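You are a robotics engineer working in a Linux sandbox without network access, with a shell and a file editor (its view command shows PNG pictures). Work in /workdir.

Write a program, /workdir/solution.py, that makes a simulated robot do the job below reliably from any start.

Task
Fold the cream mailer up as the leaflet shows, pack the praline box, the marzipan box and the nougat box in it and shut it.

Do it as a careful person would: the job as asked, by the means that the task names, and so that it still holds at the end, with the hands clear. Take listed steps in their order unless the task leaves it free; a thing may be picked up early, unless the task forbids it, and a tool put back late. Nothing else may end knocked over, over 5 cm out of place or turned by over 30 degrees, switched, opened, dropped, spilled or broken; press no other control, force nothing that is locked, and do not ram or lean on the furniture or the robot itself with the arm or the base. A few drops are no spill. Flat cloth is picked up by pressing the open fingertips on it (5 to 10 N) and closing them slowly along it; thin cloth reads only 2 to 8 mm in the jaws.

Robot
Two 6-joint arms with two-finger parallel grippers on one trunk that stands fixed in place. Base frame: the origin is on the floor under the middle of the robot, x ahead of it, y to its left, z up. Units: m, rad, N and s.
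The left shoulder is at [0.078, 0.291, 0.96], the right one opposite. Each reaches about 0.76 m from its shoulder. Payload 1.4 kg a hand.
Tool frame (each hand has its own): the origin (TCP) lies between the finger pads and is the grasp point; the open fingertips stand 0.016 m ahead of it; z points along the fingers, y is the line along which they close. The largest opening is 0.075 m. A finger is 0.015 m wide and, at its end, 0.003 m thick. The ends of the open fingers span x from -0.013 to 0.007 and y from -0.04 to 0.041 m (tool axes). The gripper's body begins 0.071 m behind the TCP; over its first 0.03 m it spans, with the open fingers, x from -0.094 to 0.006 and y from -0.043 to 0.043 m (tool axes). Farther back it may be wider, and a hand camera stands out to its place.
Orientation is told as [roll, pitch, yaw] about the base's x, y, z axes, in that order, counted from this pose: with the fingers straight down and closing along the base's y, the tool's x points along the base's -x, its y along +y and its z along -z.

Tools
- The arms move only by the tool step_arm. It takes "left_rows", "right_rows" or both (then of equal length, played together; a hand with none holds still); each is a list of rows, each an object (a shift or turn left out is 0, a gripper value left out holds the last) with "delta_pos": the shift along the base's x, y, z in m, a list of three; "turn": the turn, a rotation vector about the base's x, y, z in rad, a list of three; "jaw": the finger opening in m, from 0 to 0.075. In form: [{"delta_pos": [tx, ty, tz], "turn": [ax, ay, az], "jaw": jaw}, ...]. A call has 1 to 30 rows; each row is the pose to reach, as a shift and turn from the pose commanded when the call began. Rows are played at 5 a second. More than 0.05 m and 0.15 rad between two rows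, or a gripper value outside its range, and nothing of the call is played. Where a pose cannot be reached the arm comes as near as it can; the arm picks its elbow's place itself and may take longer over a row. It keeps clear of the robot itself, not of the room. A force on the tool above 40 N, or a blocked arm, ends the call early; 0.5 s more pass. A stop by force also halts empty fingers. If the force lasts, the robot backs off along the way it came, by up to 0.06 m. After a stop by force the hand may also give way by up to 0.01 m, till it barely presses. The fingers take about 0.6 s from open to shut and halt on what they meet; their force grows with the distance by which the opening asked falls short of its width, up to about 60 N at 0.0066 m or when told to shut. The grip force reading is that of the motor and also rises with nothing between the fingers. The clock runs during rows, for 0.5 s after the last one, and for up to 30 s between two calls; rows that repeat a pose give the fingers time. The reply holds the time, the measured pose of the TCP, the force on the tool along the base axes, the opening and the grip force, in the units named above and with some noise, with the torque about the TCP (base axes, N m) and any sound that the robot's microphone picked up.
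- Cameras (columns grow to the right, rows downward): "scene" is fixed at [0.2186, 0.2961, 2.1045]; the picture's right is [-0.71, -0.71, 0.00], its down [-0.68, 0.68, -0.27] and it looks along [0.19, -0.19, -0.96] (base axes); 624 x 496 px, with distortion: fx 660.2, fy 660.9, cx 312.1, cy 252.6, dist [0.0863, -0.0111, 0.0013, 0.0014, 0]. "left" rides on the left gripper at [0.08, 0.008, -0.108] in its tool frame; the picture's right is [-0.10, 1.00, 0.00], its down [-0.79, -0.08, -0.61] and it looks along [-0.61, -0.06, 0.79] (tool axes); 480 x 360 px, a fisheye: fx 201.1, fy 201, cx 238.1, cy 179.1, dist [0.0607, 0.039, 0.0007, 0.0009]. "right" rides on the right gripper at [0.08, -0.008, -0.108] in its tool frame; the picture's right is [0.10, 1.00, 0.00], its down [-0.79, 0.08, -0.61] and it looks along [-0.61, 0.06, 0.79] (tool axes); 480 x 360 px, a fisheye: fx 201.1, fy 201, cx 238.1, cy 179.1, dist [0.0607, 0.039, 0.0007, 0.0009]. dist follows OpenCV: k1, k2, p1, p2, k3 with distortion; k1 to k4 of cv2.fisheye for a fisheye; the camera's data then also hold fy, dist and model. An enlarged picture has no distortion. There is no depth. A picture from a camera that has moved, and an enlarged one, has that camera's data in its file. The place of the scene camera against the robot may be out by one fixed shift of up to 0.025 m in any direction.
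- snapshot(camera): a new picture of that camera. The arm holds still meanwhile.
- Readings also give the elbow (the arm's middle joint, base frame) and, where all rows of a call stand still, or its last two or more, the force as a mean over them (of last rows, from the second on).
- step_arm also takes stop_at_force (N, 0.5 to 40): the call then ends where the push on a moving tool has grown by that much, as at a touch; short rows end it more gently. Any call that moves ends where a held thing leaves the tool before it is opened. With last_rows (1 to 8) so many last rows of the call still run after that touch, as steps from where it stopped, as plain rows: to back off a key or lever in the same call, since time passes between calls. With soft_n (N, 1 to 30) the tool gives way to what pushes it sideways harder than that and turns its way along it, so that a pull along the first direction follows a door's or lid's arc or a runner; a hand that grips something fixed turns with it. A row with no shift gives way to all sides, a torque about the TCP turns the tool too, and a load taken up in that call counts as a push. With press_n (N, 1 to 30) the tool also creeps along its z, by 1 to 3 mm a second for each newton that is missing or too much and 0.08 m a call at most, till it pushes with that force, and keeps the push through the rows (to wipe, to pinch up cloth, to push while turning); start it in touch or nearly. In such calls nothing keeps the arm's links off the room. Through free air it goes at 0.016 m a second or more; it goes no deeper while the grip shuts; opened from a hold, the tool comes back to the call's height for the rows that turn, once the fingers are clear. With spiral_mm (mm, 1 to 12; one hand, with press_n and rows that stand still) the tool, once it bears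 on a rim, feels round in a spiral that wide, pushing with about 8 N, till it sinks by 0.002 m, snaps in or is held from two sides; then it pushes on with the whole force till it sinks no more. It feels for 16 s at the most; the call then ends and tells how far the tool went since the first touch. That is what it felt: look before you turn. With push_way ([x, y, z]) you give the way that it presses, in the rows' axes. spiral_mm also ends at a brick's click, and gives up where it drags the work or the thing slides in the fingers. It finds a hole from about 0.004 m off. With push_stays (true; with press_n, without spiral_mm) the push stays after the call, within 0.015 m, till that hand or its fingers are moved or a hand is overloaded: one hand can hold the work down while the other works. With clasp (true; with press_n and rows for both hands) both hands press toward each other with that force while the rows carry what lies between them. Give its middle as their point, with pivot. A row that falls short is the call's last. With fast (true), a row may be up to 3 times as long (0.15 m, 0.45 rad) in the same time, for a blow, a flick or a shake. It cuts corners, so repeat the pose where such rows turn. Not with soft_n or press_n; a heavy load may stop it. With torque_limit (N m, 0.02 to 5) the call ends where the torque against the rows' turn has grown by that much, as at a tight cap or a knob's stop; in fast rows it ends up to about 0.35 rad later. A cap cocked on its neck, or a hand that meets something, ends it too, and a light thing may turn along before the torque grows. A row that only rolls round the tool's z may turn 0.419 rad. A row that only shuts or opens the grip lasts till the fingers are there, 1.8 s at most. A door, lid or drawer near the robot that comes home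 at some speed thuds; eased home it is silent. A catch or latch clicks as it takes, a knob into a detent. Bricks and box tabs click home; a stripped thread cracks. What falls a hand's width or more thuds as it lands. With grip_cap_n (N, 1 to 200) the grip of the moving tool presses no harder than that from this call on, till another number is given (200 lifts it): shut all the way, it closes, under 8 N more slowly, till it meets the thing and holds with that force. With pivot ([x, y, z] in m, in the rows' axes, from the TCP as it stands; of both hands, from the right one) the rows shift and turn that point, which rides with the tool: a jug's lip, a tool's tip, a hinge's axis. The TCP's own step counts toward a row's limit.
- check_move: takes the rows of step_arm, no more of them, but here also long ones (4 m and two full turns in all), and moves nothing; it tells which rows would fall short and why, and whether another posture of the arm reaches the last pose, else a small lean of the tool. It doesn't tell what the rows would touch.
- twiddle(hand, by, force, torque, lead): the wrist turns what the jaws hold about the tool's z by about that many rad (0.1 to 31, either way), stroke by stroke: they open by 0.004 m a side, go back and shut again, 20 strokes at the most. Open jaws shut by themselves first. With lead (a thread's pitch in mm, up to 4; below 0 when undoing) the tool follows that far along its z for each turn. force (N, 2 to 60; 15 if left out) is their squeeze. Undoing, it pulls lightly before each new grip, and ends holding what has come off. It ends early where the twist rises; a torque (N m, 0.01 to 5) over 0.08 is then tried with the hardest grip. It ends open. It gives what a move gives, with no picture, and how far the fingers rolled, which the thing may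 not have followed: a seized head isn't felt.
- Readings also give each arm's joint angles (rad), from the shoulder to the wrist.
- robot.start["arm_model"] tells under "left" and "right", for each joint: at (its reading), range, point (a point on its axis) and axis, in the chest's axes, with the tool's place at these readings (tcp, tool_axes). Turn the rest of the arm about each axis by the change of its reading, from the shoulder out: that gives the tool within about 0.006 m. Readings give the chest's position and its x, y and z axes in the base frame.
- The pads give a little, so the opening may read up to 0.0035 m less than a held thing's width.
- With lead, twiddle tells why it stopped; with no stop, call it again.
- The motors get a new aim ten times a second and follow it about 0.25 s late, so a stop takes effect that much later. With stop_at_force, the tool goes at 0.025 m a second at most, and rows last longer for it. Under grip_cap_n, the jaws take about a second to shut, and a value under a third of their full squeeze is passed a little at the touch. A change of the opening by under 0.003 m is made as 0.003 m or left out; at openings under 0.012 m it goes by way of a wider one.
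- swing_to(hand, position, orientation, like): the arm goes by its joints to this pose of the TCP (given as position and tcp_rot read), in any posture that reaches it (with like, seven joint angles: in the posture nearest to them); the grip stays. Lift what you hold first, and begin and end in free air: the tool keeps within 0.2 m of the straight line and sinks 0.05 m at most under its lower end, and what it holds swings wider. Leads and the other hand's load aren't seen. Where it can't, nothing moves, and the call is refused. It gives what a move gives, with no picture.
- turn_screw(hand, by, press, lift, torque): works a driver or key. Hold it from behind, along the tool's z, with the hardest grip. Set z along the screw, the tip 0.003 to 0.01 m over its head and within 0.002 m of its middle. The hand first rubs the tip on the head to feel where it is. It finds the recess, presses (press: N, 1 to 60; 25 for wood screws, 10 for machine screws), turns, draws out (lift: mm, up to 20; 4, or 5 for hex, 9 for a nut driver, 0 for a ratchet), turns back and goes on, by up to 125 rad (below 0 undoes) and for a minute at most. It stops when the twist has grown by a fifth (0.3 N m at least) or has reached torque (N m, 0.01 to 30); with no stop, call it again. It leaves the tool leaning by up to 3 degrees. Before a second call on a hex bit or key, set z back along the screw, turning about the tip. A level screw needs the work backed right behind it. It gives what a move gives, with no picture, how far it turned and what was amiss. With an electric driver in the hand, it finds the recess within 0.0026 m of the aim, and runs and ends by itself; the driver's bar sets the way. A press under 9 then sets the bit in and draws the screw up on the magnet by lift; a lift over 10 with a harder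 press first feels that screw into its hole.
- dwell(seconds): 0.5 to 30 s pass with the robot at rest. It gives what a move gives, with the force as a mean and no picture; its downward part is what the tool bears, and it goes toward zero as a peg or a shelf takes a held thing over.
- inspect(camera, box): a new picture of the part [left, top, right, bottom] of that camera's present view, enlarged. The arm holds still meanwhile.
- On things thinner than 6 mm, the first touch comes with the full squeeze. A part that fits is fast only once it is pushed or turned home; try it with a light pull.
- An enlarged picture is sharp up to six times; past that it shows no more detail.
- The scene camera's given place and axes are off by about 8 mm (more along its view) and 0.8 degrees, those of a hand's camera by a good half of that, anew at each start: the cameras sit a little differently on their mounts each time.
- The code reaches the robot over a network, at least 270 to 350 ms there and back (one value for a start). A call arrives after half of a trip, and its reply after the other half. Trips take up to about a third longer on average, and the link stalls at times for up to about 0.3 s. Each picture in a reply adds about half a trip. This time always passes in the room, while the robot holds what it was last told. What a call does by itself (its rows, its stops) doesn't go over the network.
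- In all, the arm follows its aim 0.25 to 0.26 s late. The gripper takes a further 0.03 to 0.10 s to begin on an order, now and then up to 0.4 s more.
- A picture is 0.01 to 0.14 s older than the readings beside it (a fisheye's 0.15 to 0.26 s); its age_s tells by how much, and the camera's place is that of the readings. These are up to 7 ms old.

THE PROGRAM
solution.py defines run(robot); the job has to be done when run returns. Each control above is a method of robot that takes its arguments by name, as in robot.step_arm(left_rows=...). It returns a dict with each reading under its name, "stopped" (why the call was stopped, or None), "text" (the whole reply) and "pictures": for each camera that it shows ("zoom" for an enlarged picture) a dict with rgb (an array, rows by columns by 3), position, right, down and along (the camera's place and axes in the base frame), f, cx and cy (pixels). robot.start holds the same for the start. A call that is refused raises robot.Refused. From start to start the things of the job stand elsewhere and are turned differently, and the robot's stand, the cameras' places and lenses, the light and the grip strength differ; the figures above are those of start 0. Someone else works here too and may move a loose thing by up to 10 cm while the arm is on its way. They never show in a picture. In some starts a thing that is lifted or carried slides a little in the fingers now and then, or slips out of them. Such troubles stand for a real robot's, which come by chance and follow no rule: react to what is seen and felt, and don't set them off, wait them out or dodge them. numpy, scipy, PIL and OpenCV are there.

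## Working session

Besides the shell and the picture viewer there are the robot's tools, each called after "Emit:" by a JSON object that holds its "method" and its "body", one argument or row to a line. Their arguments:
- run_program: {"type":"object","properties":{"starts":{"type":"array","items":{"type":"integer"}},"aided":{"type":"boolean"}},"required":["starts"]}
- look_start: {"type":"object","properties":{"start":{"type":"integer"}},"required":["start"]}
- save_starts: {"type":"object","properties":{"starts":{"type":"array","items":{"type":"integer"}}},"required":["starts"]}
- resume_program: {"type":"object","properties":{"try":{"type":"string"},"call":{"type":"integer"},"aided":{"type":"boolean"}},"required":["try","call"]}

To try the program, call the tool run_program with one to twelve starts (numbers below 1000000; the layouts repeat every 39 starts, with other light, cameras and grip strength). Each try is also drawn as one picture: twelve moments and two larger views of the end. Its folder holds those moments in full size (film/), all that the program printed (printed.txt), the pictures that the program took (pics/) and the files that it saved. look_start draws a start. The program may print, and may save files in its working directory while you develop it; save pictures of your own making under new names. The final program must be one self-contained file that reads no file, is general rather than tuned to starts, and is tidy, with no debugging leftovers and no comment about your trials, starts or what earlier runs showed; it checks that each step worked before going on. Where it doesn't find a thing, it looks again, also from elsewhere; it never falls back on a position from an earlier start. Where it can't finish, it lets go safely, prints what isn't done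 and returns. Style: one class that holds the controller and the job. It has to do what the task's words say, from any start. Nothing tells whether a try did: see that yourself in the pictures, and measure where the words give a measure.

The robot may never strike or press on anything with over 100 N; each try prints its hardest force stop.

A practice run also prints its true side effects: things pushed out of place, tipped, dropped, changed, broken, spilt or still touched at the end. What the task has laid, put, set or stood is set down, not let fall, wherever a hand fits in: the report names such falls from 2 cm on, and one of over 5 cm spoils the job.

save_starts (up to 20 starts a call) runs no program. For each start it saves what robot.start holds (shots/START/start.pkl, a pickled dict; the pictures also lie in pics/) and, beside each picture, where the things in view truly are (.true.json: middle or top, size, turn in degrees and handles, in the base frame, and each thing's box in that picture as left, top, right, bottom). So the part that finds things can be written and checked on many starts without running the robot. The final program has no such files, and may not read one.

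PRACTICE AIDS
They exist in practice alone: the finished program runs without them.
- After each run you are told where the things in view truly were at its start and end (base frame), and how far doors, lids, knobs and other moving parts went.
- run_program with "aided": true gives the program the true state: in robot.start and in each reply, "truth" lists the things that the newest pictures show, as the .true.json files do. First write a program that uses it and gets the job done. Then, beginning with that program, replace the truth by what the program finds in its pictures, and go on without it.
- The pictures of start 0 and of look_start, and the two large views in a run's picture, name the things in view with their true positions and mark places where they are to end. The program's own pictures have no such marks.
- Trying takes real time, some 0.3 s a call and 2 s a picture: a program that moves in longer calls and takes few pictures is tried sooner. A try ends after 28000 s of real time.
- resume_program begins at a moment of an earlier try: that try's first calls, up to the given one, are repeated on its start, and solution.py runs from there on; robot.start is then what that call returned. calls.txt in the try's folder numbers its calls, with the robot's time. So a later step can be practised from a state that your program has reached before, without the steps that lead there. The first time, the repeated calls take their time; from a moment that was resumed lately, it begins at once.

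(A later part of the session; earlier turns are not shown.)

```bash
cd /workdir; ls dev runs | head -100; wc -l dev/job.py dev/exp.py solution.py
```

```text
dev:
__pycache__
ang.py
cal.pkl
ctl.py
dry.py
exp.py
feas.py
job.py
job_ctx4.py
job_ctx5.py
layouts.pkl
layouts.py
lib.py
log.py
mont.py
off.py
plot.py
replay.py
vis.py

runs:
003_start4
004_start4
005_start4
006_start4
007_start4
008_start4
009_start4
010_start4
011_start4
012_start4
013_start23
013_start4
014_start23
014_start4
015_start23
015_start4
016_start4
017_start4
018_start4
019_start4
020_start12
021_start12
022_start12
023_start12
024_start12
025_start12
026_start12
027_start12
028_start12
029_start12
030_start12
031_start12
032_start12
033_start12
034_start12
035_start12
036_start12
037_start12
038_start12
039_start12
 1001 dev/job.py
  105 dev/exp.py
   26 solution.py
 1132 total
```

```bash
cd /workdir; sed -n 1,520p dev/job.py
```

```text
"""Fold the mailer as its leaflet shows, pack the three treat boxes and shut it."""
from itertools import product

import cv2
import numpy as np
from scipy.spatial import cKDTree
from scipy.spatial.transform import Rotation

HANDS = ("left", "right")
TABLE = 0.72
UP = np.array([0.0, 0.0, 1.0])
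TIP = np.array([0.0, 0.0, 0.016])
DOWNWARD = np.diag([-1.0, 1.0, -1.0])
JOINTS = [0, 1, 3, 4, 5, 6]
STIFFNESS = np.array([80.0, 80.0, 80.0, 12.0, 10.0, 10.0])
FRICTION_LAG = np.array([4.0, 13.0, 8.0, 10.0, 9.0, 7.0]) * 1e-3
UNSEEN_GIVE = np.array([0.0, 0.0, 0.0, 0.01, 0.01, 0.01])
HALF_CARD = 0.0015
OTHER = {"left": "right", "right": "left"}
OPEN = 0.03
FLOOR_SPOTS = sorted(product((0, -30, 30, -60, 60), (0, -22, 22, -42, 42)), key=lambda spot: np.hypot(*spot))
HOLD_WAYS = sorted(((lean, side, heading) for lean in (0, 12, 22, 32, 40) for side in (0, -18, 18)
                    for heading in (0, -30, 30, -60, 60, -90, 90)), key=lambda way: np.hypot(*way[:2]))
ELASTIC = 11.0
KEPT = 0.6
SLIP = 0.45


def turn(vector):
    return cv2.Rodrigues(np.asarray(vector, float))[0]


def turn_of(matrix):
    return Rotation.from_matrix(matrix).as_rotvec()


def unit(vector):
    return vector / np.linalg.norm(vector, axis=-1, keepdims=True)


def sind(angle):
    return np.sin(np.radians(angle))


def cosd(angle):
    return np.cos(np.radians(angle))


def make_panels():
    """The blank in mm, u to the right and v toward the lid: parent, hinge point, hinge axis, outline."""
    def whole(half):
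        return half + [(-u, v) for u, v in half[::-1]]

    notch = [(11 * cosd(a), -117.8 + 11 * sind(a)) for a in (0, 30, 60)]
    tuck = [(73.5, 221.2), (73.5, 258.4), (71.8, 266.6), (67, 273.9), (59.6, 278.8), (51.3, 280.4)]
    ear = [(85, 57.8), (133.1, 57.8), (137.2, 62), (137.2, 100), (111.7, 114.3), (85, 115.6)]
    outer = [(88.3, 54.3), (95, 56), (153, 56), (153, -56), (95, -56), (88.3, -54.3)]
    top = [(151.3, 52), (158.1, 52), (158.1, -52), (151.3, -52)]
    inner = [(158.1, 51.6), (221.7, 48.6), (221.7, -48.6), (158.1, -51.6)]
    wing = [(77, 120.6), (85.7, 121.8), (95, 125.2), (105.2, 131.6), (115.6, 141.5), (125, 153),
            (132.9, 165.3), (132.9, 197.3), (77, 217.3)]
    panels = {
        "floor": (None, (0, 0), (1, 0), whole([(88.3, -54), (88.3, 54)])),
        "front": ("floor", (0, -54), (-1, 0), whole([(86.7, -54), (86.7, -117.8)] + notch)),
        "back": ("floor", (0, 54), (1, 0), whole([(86.7, 54), (86.7, 118)])),
        "lid": ("back", (0, 117.4), (1, 0), whole([(78.7, 117.4), (78.7, 222.8)])),
        "tuck": ("lid", (0, 221.2), (1, 0), whole(tuck)),
    }
    for s, side in ((1, "right"), (-1, "left")):
        for name, parent, hinge, outline, flip in (
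                ("front ear", "front", 85, ear, -1), ("back ear", "back", 85, ear, 1),
                ("outer", "floor", 88.3, outer, 1), ("top", side + " outer", 151.3, top, 1),
                ("inner", side + " top", 158.1, inner, 1), ("wing", "lid", 77, wing, 1)):
            panels[side + " " + name] = (parent, (s * hinge, 0), (0, -s), [(s * u, flip * v) for u, v in outline])
    return panels


def outer_edge(name):
    """How far a side flap's outer edge lies from its crease, and the v of that edge's middle."""
    outline = np.abs(PANELS[name][3])[:, 0]
    return outline.max() - abs(PANELS[name][1][0]), np.array(PANELS[name][3])[outline == outline.max(), 1].mean()


def raster(outlines, holes=()):
    mask = np.zeros((960, 1040), np.uint8)
    for value, shapes in ((1, outlines), (0, holes)):
        for shape in shapes:
            cv2.fillPoly(mask, [np.int32((np.array(shape) + [260, 160]) * 32)], value, shift=4)
    return mask


def look_up(table, uv, *index):
    row = np.clip(uv[..., 1] * 2000 + 320.5, 0, 959).astype(int)
    col = np.clip(uv[..., 0] * 2000 + 520.5, 0, 1039).astype(int)
    return table[index + (row, col)]


def covered(mask, uv, *index):
    return look_up(mask, uv, *index) > 0


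def make_hand():
    """Points on the shut hand in its own axes, and the side to which each moves as the fingers open."""
    points = []
    for z in (16, 11, 5, -1, -8, -15, -23, -32, -42, -53):
        back = np.interp(z, (-54, -49, -40, -21, 16), (-96, -75, -57, -39, -7))
        thick = np.interp(z, (-64, -40, -11, 16), (24, 18.6, 6.6, 2))
        points += [(x, s * y, z, s) for x in np.linspace(back, 6.5, 3 + int(-back / 11)) for s in (1, -1) for y in (0, thick)]
    points += [(x, y, z, 0) for x in np.linspace(-96, 6, 8) for y in np.linspace(-46, 46, 7) for z in (-60, -85)]
    points += [(-44 + 29 * cosd(a), 29 * sind(a), z, 0) for a in range(0, 360, 45) for z in range(-100, -170, -16)]
    points += [(x, 0, -125, 0) for x in range(-10, 70, 12)]
    points += [(85 + x, y, -115 + z, 0) for x in (-18, 18) for y in (-22, 0, 22) for z in (-18, 0, 18)]
    points = np.array(points)
    return points[:, :3] / 1000, np.outer(points[:, 3], (0, 0.5, 0))


def make_edges():
    """Points along the cut edges: panel, place, direction along the edge and direction out of the card."""
    found = []
    for k, outline in [(k, PANELS[name][3]) for k, name in enumerate(NAMES)] + [(0, slot) for slot in SLOTS]:
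        corners = np.array(outline, float) / 1000
        for a, b in zip(corners, np.roll(corners, -1, 0)):
            along, count = unit(b - a), round(np.linalg.norm(b - a) / 0.0035)
            for i in range(count):
                point = a + (b - a) * (i + 0.5) / count
                for out in (along[::-1] * (1, -1), along[::-1] * (-1, 1)):
                    if covered(BLANK, point - 0.0012 * out) and not covered(BLANK, point + 0.0009 * out):
                        found.append((k, *point, 0, *along, 0, *out, 0))
    found = np.array(found)
    return found[:, 0].astype(int), found[:, 1:4], found[:, 4:7], found[:, 7:10]


PANELS = make_panels()
NAMES = list(PANELS)
SLOTS = [[(a * u, b * v) for u, v in ((80.6, 17), (85.6, 17), (85.6, 40.2), (80.6, 40.2))]
         for a in (1, -1) for b in (1, -1)]
HINGES = np.array([np.r_[PANELS[name][1], 0] / 1000 for name in NAMES])
AXES = np.array([np.r_[PANELS[name][2], 0.0] for name in NAMES])
SPRING = np.array([2.4e-3 * np.ptp(np.array(PANELS[name][3]) @ PANELS[name][2]) for name in NAMES])
MASKS = np.array([raster([PANELS[name][3]]) for name in NAMES])
BLANK = raster([PANELS[name][3] for name in NAMES], SLOTS)
GAPS = np.array([np.uint8(np.minimum(cv2.distanceTransform(1 - mask, cv2.DIST_L2, 5), 255)) for mask in MASKS])
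HAND, HAND_SIDE = make_hand()
BALL = unit(np.array([p for p in np.ndindex(3, 3, 3) if p.count(1) in (0, 2)]) - 1.0)
PLATFORM = (np.array([-0.1, 0.0, 0.5]), 0.0, np.array([0.262, 0.6, 0.367]))
EDGE_PANEL, EDGE_POINT, EDGE_ALONG, EDGE_OUT = make_edges()

# What is estimated: each arm's errors (joint offsets, shift and tilt of its base, twist of its camera,
# and the small turn and shift that differ from pose to pose), the mailer's place and each crease's angle.
ARM = {"left": slice(0, 21), "right": slice(21, 42)}
ARM_SPREAD = np.array([0.012, 0.02, 0.02, 0.05, 0.02, 0.06] + [0.007] * 3 + [0.012] * 3 + [0.004] * 3
                      + [0.003] * 3 + [0.001] * 3)
PLACE = slice(42, 45)
FOLD = slice(45, 45 + len(NAMES))
CARRIES = np.eye(len(NAMES), dtype=bool)
for child in range(len(NAMES) - 1, 0, -1):
    CARRIES[NAMES.index(PANELS[NAMES[child]][0])] |= CARRIES[child]


def project(view, points):
    local = (points - view["place"]) @ view["axes"]
    x, y, z = np.moveaxis(local, -1, 0)
    k = view.get("dist")
    if view.get("model") == "fisheye":
        r = np.hypot(x, y) + 1e-12
        t = np.arctan2(r, z)
        gain = t * (1 + k[0] * t ** 2 + k[1] * t ** 4 + k[2] * t ** 6 + k[3] * t ** 8) / r
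        x, y = x * gain, y * gain
    else:
        x, y = x / np.maximum(z, 1e-3), y / np.maximum(z, 1e-3)
        if k is not None:
            r2 = np.minimum(x * x + y * y, 2.0)
            gain = 1 + k[0] * r2 + k[1] * r2 ** 2 + k[4] * r2 ** 3
            x, y = (x * gain + 2 * k[2] * x * y + k[3] * (r2 + 2 * x * x),
                    y * gain + k[2] * (r2 + 2 * y * y) + 2 * k[3] * x * y)
    return np.stack([view["f"] * x + view["cx"], view.get("fy", view["f"]) * y + view["cy"]], -1)


def sample(image, pixels):
    grid = np.ascontiguousarray(pixels, np.float32).reshape(len(pixels), -1, 2)
    values = cv2.remap(image, grid, None, cv2.INTER_LINEAR, borderMode=cv2.BORDER_REPLICATE)
    return values.reshape(pixels.shape[:-1] + image.shape[2:])


class GiveUp(Exception):
    pass


class MailerJob:
    def __init__(self, robot):
        self.robot = robot
        self.reading = robot.start
        self.state = np.zeros(FOLD.stop)
        self.cov = np.diag(np.r_[ARM_SPREAD, ARM_SPREAD, 1.0, 1.0, 1.0, np.full(len(NAMES), 1e-4)] ** 2)
        self.chain, self.mount, self.lens = {}, {}, {}
        self.sent, self.last, self.jaw, self.trim = {}, {}, {}, {}
        self.blocks = [PLATFORM]
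        self.rests = dict.fromkeys(NAMES, 0.0)
        self.held = {}
        self.table_edge = 0.31
        self.lag = {hand: np.array([FRICTION_LAG, FRICTION_LAG]) for hand in HANDS}
        for hand in HANDS:
            self.learn_arm(hand)
            self.resync(hand)

    # ---- the arms ----

    def learn_arm(self, hand):
        start = self.robot.start
        model, picture = start["arm_model"][hand], start["pictures"][hand]
        chest = np.array(start["chest position"])
        self.chain[hand] = dict(
            at=np.array(model["at"])[JOINTS], limits=np.array(model["range"])[JOINTS],
            points=np.array(model["point"])[JOINTS] + chest, axes=unit(np.array(model["axis"])[JOINTS]),
            tcp=np.array(model["tcp"]) + chest, tool=turn(turn_of(np.array(model["tool_axes"]).T)),
            rest=np.array([0.6 if hand == "left" else -0.6, 0.5, 1.2, 0.8, 1.57, 0.0]))
        place, axes = self.read_pose(hand)
        camera = np.c_[picture["right"], picture["down"], picture["along"]]
        self.mount[hand] = self.lens[hand] = (axes.T @ (picture["position"] - place), turn(turn_of(axes.T @ camera)))

    def read_pose(self, hand):
        axes = Rotation.from_euler("xyz", self.reading[hand + "_tcp_rot"]).as_matrix() @ DOWNWARD
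        return np.array(self.reading[hand + "_position"]), axes

    def read_joints(self, hand):
        guess = np.array(self.reading[hand + "_joint angles"])[JOINTS]
        return self.inverse(hand, *self.read_pose(hand), guess)[0]

    def forward(self, hand, q):
        chain = self.chain[hand]
        rot, shift, points, axes = np.eye(3), np.zeros(3), [], []
        for point, axis, angle in zip(chain["points"], chain["axes"], q - chain["at"]):
            points.append(rot @ point + shift)
            axes.append(rot @ axis)
            rot = rot @ turn(axis * angle)
            shift = points[-1] - rot @ point
        return rot @ chain["tcp"] + shift, rot @ chain["tool"], np.array(points), np.array(axes)

    def inverse(self, hand, place, axes, q):
        limits = self.chain[hand]["limits"]
        for _ in range(40):
            here, rot, points, hinges = self.forward(hand, q)
            error = np.r_[place - here, 0.2 * cv2.Rodrigues(axes @ rot.T)[0].ravel()]
            if np.abs(error).max() < 1e-5:
                break
            jac = np.r_[np.cross(hinges, here - points).T, 0.2 * hinges.T]
            step = jac.T @ np.linalg.solve(jac @ jac.T + 1e-5 * np.eye(6), error)
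            q = np.clip(q + step * min(1, 0.4 / np.abs(step).max()), limits[:, 0] - 0.1, limits[:, 1] + 0.1)
        return q, np.linalg.norm(error)

    def sag(self, hand, q):
        """How far the wrist hangs under the hand's weight without its motors telling."""
        place, axes, points, hinges = self.forward(hand, q)
        return UNSEEN_GIVE * (np.cross(hinges, place + axes @ (-0.03, 0, -0.12) - points) @ (-11 * UP))

    def true_pose(self, hand, q, state=None):
        errors = (self.state if state is None else state)[ARM[hand]]
        place, axes = self.forward(hand, q + errors[:6] + self.sag(hand, q))[:2]
        base, tilt = self.chain[hand]["points"][0], turn(errors[9:12])
        tip = base + tilt @ (place + axes @ TIP - base) + errors[6:9] + errors[18:]
        axes = turn(errors[15:18]) @ tilt @ axes
        return tip - axes @ TIP, axes

    def joints_for(self, hand, place, axes, guess):
        """The readings at which the tool truly has this pose, and whether the arm gets there."""
        errors, limits = self.state[ARM[hand]], self.chain[hand]["limits"]
        base, tilt = self.chain[hand]["points"][0], turn(errors[9:12])
        tip = base + tilt.T @ (place + axes @ TIP - errors[6:9] - errors[18:] - base)
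        axes = tilt.T @ turn(-errors[15:18]) @ axes
        q, miss = self.inverse(hand, tip - axes @ TIP, axes, guess + errors[:6])
        q = q - errors[:6] - self.sag(hand, q)
        return q, miss < 1e-3 and (q > limits[:, 0] + 0.02).all() and (q < limits[:, 1] - 0.02).all()

    def pose(self, hand):
        return self.true_pose(hand, self.read_joints(hand))

    def resync(self, hand):
        self.sent[hand] = self.read_pose(hand)
        self.last[hand] = dict(q=self.read_joints(hand), jaw=self.reading[hand + "_width"], at=TIP, load=np.zeros(6),
                               way=np.zeros(6))
        self.jaw[hand], self.trim[hand] = self.last[hand]["jaw"], np.zeros(6)

    def plan(self, hand, aims, pace):
        """Rows of joint readings that lead through the aims: straight lines, or by the joints for a swing."""
        rows = [self.last[hand]]
        for aim in aims:
            old = rows[-1]
            place, axes = self.true_pose(hand, old["q"])
            at, load, jaw = aim.get("at", TIP), aim.get("load", np.zeros(6)), aim.get("jaw", old["jaw"])
            start = place + axes @ at
            end, twist = aim.get("point", start), turn_of(aim.get("axes", axes) @ axes.T)
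            step = aim.get("pace", pace) / 1000
            count = max(np.linalg.norm(end - start) / step, np.linalg.norm(twist) / min(0.11, 0.03 + 4 * step),
                        np.linalg.norm((load - old["load"])[:3]) / 3, aim.get("rows", 1))
            if aim.get("swing"):
                goal = self.reach(hand, end - aim["axes"] @ at, aim["axes"], self.chain[hand]["rest"])
                count = max(count, np.abs(goal - old["q"]) @ (14, 14, 10, 5, 5, 3) / 1.5, np.abs(goal - old["q"]).max() * 10)
            count = int(np.ceil(count - 1e-6))
            parts = np.arange(1, count + 1) / count
            if aim is aims[-1] and np.linalg.norm(end - start) / count > 0.007:
                parts = np.r_[parts[:-1], 1 - 0.4 / count, 1 - 0.12 / count, 1]
            for part in parts:
                if aim.get("swing"):
                    q = old["q"] + part * (goal - old["q"])
                else:
                    rot = turn(twist * part) @ axes
                    q = self.reach(hand, start + (end - start) * part - rot @ at, rot, rows[-1]["q"])
                rows.append(dict(q=q, at=at, load=old["load"] + (load - old["load"]) * part, folds=aim.get("folds", {}),
                                 jaw=old["jaw"] + (jaw - old["jaw"]) * part if aim.get("ease") else jaw,
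                                 way=np.clip(rows[-1]["way"] + (q - rows[-1]["q"]) / 0.0015, -1, 1)))
        return rows

    def reach(self, hand, place, axes, guess):
        q, possible = self.joints_for(hand, place, axes, guess)
        if not possible:
            raise GiveUp(f"the {hand} hand cannot reach {np.round(place, 3)} {np.round(q, 2)}")
        return q

    def leverage(self, hand, row):
        """How the row's tool point shifts and turns with each joint."""
        place, axes, points, hinges = self.forward(hand, row["q"])
        return np.c_[np.cross(hinges, place + axes @ row["at"] - points), hinges]

    def command(self, hand, row):
        """The pose to ask for so that the soft joints come to the row's readings and push with its load."""
        lag = row["way"] * np.where(row["way"] > 0, *self.lag[hand])
        q = row["q"] + self.leverage(hand, row) @ row["load"] / STIFFNESS + lag + self.trim[hand]
        limits = self.chain[hand]["limits"]
        return self.forward(hand, np.clip(q, limits[:, 0] + 0.01, limits[:, 1] - 0.01))[:2]

    def force(self, hand):
        """The force that the tool exerts, from how far the joints stay behind their command."""
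        row, q = self.last[hand], self.read_joints(hand)
        behind = self.inverse(hand, *self.sent[hand], q)[0] - q - row["way"] * np.where(row["way"] > 0, *self.lag[hand])
        weight = 1 / FRICTION_LAG
        return np.linalg.lstsq(self.leverage(hand, dict(row, q=q))[:, :3] * (weight / STIFFNESS)[:, None], behind * weight)[0]

    def move(self, ways, pace=30, trimmed=False, **options):
        """Play each hand's aims; pace is the longest step of a row in mm. False if the arms were stopped."""
        plans = {hand: self.plan(hand, aims, pace) for hand, aims in ways.items()}
        length, poses, steps = max(map(len, plans.values())), dict(self.sent), []
        for hand, rows in plans.items():
            rows += rows[-1:] * (length - len(rows))
            self.trim[hand] = self.trim[hand] * trimmed
        for i in range(1, length):
            before, poses = poses, {hand: self.command(hand, rows[i]) for hand, rows in plans.items()}
            gaps = {hand: (poses[hand][0] - before[hand][0], turn_of(poses[hand][1] @ before[hand][1].T)) for hand in plans}
            parts = 1 + int(max(max(np.linalg.norm(shift) / 0.046, np.linalg.norm(twist) / 0.14) for shift, twist in gaps.values()))
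            for part in np.arange(1, parts + 1) / parts:
                steps.append({hand: (before[hand][0] + part * shift, turn(part * twist) @ before[hand][1], plans[hand][i])
                              for hand, (shift, twist) in gaps.items()})
        steps.append(steps[-1])
        return all(self.play(steps[first:first + 30], options) for first in range(0, len(steps), 30))

    def travel(self, ways, pace=30):
        """Move through free air, and learn from where the joints come to rest how much they stick."""
        before = {hand: self.last[hand]["q"] for hand in ways}
        if not self.move(ways, pace):
            return False
        for hand in ways:
            row = self.last[hand]
            short = (row["q"] - self.read_joints(hand)) * row["way"]
            for j in np.flatnonzero(((row["q"] - before[hand]) * row["way"] > 0.04) & (np.abs(row["way"]) == 1)):
                shares = (0.4, 0.2) if row["way"][j] > 0 else (0.2, 0.4)
                self.lag[hand][:, j] = np.clip(self.lag[hand][:, j] + np.multiply(shares, np.clip(short[j], -0.01, 0.01)), 0, 0.03)
        return True

    def correct(self, hand, firm=None):
        """Trim the commands by what the joints fall short, except along a firm contact. Gives the miss in mm."""
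        row = self.last[hand]
        short, lever = row["q"] - self.read_joints(hand), self.leverage(hand, row)[:, :3]
        if firm is not None:
            torque = lever @ firm
            short -= torque / STIFFNESS * (torque @ short) / (torque @ (torque / STIFFNESS))
        self.trim[hand] = np.clip(self.trim[hand] + short, -3 / STIFFNESS - 0.01, 3 / STIFFNESS + 0.01)
        return np.linalg.norm(short @ lever) * 1000

    def steer(self, hand, aims, chunk=3, pace=8, within=2.0, tries=3, trimmed=False):
        """Lead one hand through the aims in short stretches, correcting it by its readings."""
        for first in range(0, len(aims), chunk):
            stretch = aims[first:first + chunk]
            if not self.move({hand: stretch}, pace, trimmed or first > 0):
                return False
            miss = self.correct(hand, stretch[-1].get("firm"))
        for _ in range(tries):
            if miss < within:
                break
            if not self.move({hand: [dict(aims[-1], swing=False, rows=1)]}, pace, True):
                return False
            miss = self.correct(hand, aims[-1].get("firm"))
        return True

    def play(self, steps, options):
        calls = {}
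        for hand in steps[0]:
            (origin, basis), calls[hand + "_rows"] = self.sent[hand], []
            for place, axes, row in (step[hand] for step in steps):
                order = dict(delta_pos=(place - origin).tolist(), turn=turn_of(axes @ basis.T).tolist())
                if abs(row["jaw"] - self.jaw[hand]) >= 0.003:
                    order["jaw"] = self.jaw[hand] = float(row["jaw"])
                calls[hand + "_rows"].append(order)
                self.sent[hand], self.last[hand] = (place, axes), dict(row, folds={})
                self.set_folds(row.get("folds", {}))
        self.reading = self.robot.step_arm(**calls, **options)
        halted = [hand for hand in HANDS if self.reading["stopped"] or f"{hand} hand out of reach" in self.reading["text"]]
        for hand in halted:
            self.resync(hand)
        return not halted

    # ---- the mailer's own frame: mm, u to its right, v toward its lid, heights above the table ----

    def fold(self, name):
        return np.degrees(self.state[FOLD][NAMES.index(name)])

    def set_folds(self, folds):
        for name, angle in folds.items():
            self.state[FOLD][NAMES.index(name)] = np.radians(angle)

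    def basis(self):
        return turn(UP * self.state[PLACE][2])

    def world(self, point):
        return np.r_[self.state[PLACE][:2], TABLE] + self.basis() @ point / 1000

    def local(self, point):
        return (point - np.r_[self.state[PLACE][:2], TABLE]) @ self.basis() * 1000

    @staticmethod
    def attitude(heading=0.0, lean_u=0.0, lean_v=0.0):
        """Fingers down with the camera in front, turned by the heading, then the wrist leant toward u and v."""
        down = np.array([[0.0, -1.0, 0.0], [-1.0, 0.0, 0.0], [0.0, 0.0, -1.0]])
        return turn(np.radians([-lean_v, lean_u, 0])) @ turn(UP * np.radians(heading)) @ down

    def within_reach(self, hand, point, axes, spare=0.3):
        """These tool axes, leant toward the arm's shoulder as far as it takes to leave the elbow bent."""
        tip, basis, chain = self.world(np.array(point, float)), self.basis(), self.chain[hand]
        across = unit(np.cross(tip - chain["points"][0], UP))
        for lean in np.radians(np.arange(0, 50, 2)):
            leant = turn(across * lean) @ basis @ axes
            q, possible = self.joints_for(hand, tip - leant @ TIP, leant, chain["rest"])
            if possible and q[2] > chain["limits"][2, 0] + spare:
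                return basis.T @ leant
        raise GiveUp(f"the {hand} hand cannot reach {np.round(tip, 3)}")

    def aim(self, point, axes=None, jaw=None, force=(0, 0, 0), torque=(0, 0, 0), at=(0, 0, 16), **more):
        """A waypoint: the tool's point `at` is to be at this point and exert this force and torque."""
        basis = self.basis()
        more.update(point=self.world(point), at=np.array(at) / 1000, load=np.r_[basis @ force, basis @ torque])
        if axes is not None:
            more["axes"] = basis @ axes
        if "firm" in more:
            more["firm"] = basis @ more["firm"]
        if jaw is not None:
            more["jaw"] = jaw / 1000
        return more

    # ---- seeing ----

    def frames(self, state=None):
        """Rotation and shift that carry each panel from the flat drawing to where it is."""
        state = self.state if state is None else state
        x, y, yaw = state[PLACE]
        rots, shifts = [turn(UP * yaw)], [np.array([x, y, TABLE + HALF_CARD])]
        for name, angle in zip(NAMES[1:], state[FOLD][1:]):
            parent, hinge, axis, _ = PANELS[name]
            k, hinge, fold = NAMES.index(parent), np.r_[hinge, 0] / 1000, turn(np.r_[axis, 0] * angle)
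            rots.append(rots[k] @ fold)
            shifts.append(shifts[k] + rots[k] @ (hinge - fold @ hinge))
        return np.array(rots), np.array(shifts)

    def make_view(self, camera, picture):
        view = dict(picture, hand=camera if camera in HANDS else None, place=np.array(picture["position"]),
                    axes=turn(turn_of(np.c_[picture["right"], picture["down"], picture["along"]])))
        view["smooth"] = cv2.GaussianBlur(picture["rgb"].astype(np.float32), (0, 0), 0.7)
        if view["hand"]:
            axes = view["axes"] @ self.mount[camera][1].T
            view["q"] = self.inverse(camera, view["place"] - axes @ self.mount[camera][0], axes, self.last[camera]["q"])[0]
            view["jaw"] = self.reading[camera + "_width"]
            view["place"], view["axes"] = self.camera_pose(view, self.state)
        return view

    def snap(self, camera):
        return self.make_view(camera, self.robot.snapshot(camera=camera)["pictures"][camera])

    def camera_pose(self, view, state):
        hand = view["hand"]
        place, axes = self.true_pose(hand, view["q"], state)
        twisted = axes @ turn(state[ARM[hand]][12:15])
        return place + axes @ TIP + twisted @ (self.lens[hand][0] - TIP), twisted @ self.lens[hand][1]

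    def seat_camera(self, hand, views):
        """Find how the camera sits on the hand from the outline of the open fingers."""
        outline = []
        for s in (1, -1):
            outline += [(6.5, s * (37.5 + np.interp(z, (-40, -11, 16), (18.6, 6.6, 1.9))), z, 0, s, 0.3)
                        for z in range(13, -41, -2)]
            outline += [(np.interp(z, (-21, 0, 16), (-31.6, -18.1, -4.6)), s * 37.5, z, 0, -s, 0)
                        for z in np.arange(13, -21, -1.5)]
            outline += [(6.5, s * y, 14.5, 0, 0, 1) for y in (38.2, 38.5, 38.8, 39.1)]
        points, outward = np.split(np.array(outline) / 1000, 2, axis=1)
        image = np.mean([view["smooth"].max(2) for view in views], 0)
        prior, change = 1 / np.array([0.005] * 3 + [0.004] * 3) ** 2, np.zeros(6)

        def seated(change):
            return self.mount[hand][0] + change[3:], turn(change[:3]) @ self.mount[hand][1]

        def pixels(change, points):
            return project(dict(views[0], **dict(zip(("place", "axes"), seated(change)))), points)

        shifts = np.stack(np.meshgrid(*[np.arange(-0.018, 0.0181, 0.0015)] * 3), -1).reshape(-1, 1, 3)
        inner, outer = (np.log(sample(image, pixels(change, points + d * outward - shifts)) + 15) for d in (-1.5, 1.5))
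        change[3:] = shifts[np.argmax(np.minimum(outer - inner, 0.5).mean(1))]
        for reach in (4, 3, 2, 2):
            seen = pixels(change, points)
            normal, steps = unit(pixels(change, points + outward) - seen), np.arange(-reach - 1, reach + 1.1, 0.25)
            line = sample(image, seen[:, None] + steps[:, None] * normal[:, None])
            rise, steps = line[:, 8:] - line[:, :-8], steps[4:-4]
            best = np.argmax(rise / np.sqrt(line[:, :-8] + 20) * np.exp(-0.5 * (steps / (reach + 1)) ** 2), 1)
            found, clear, scale = seen + steps[best, None] * normal, rise.max(1) > 20, max(reach / 4, 0.4)
            for _ in range(3):
```

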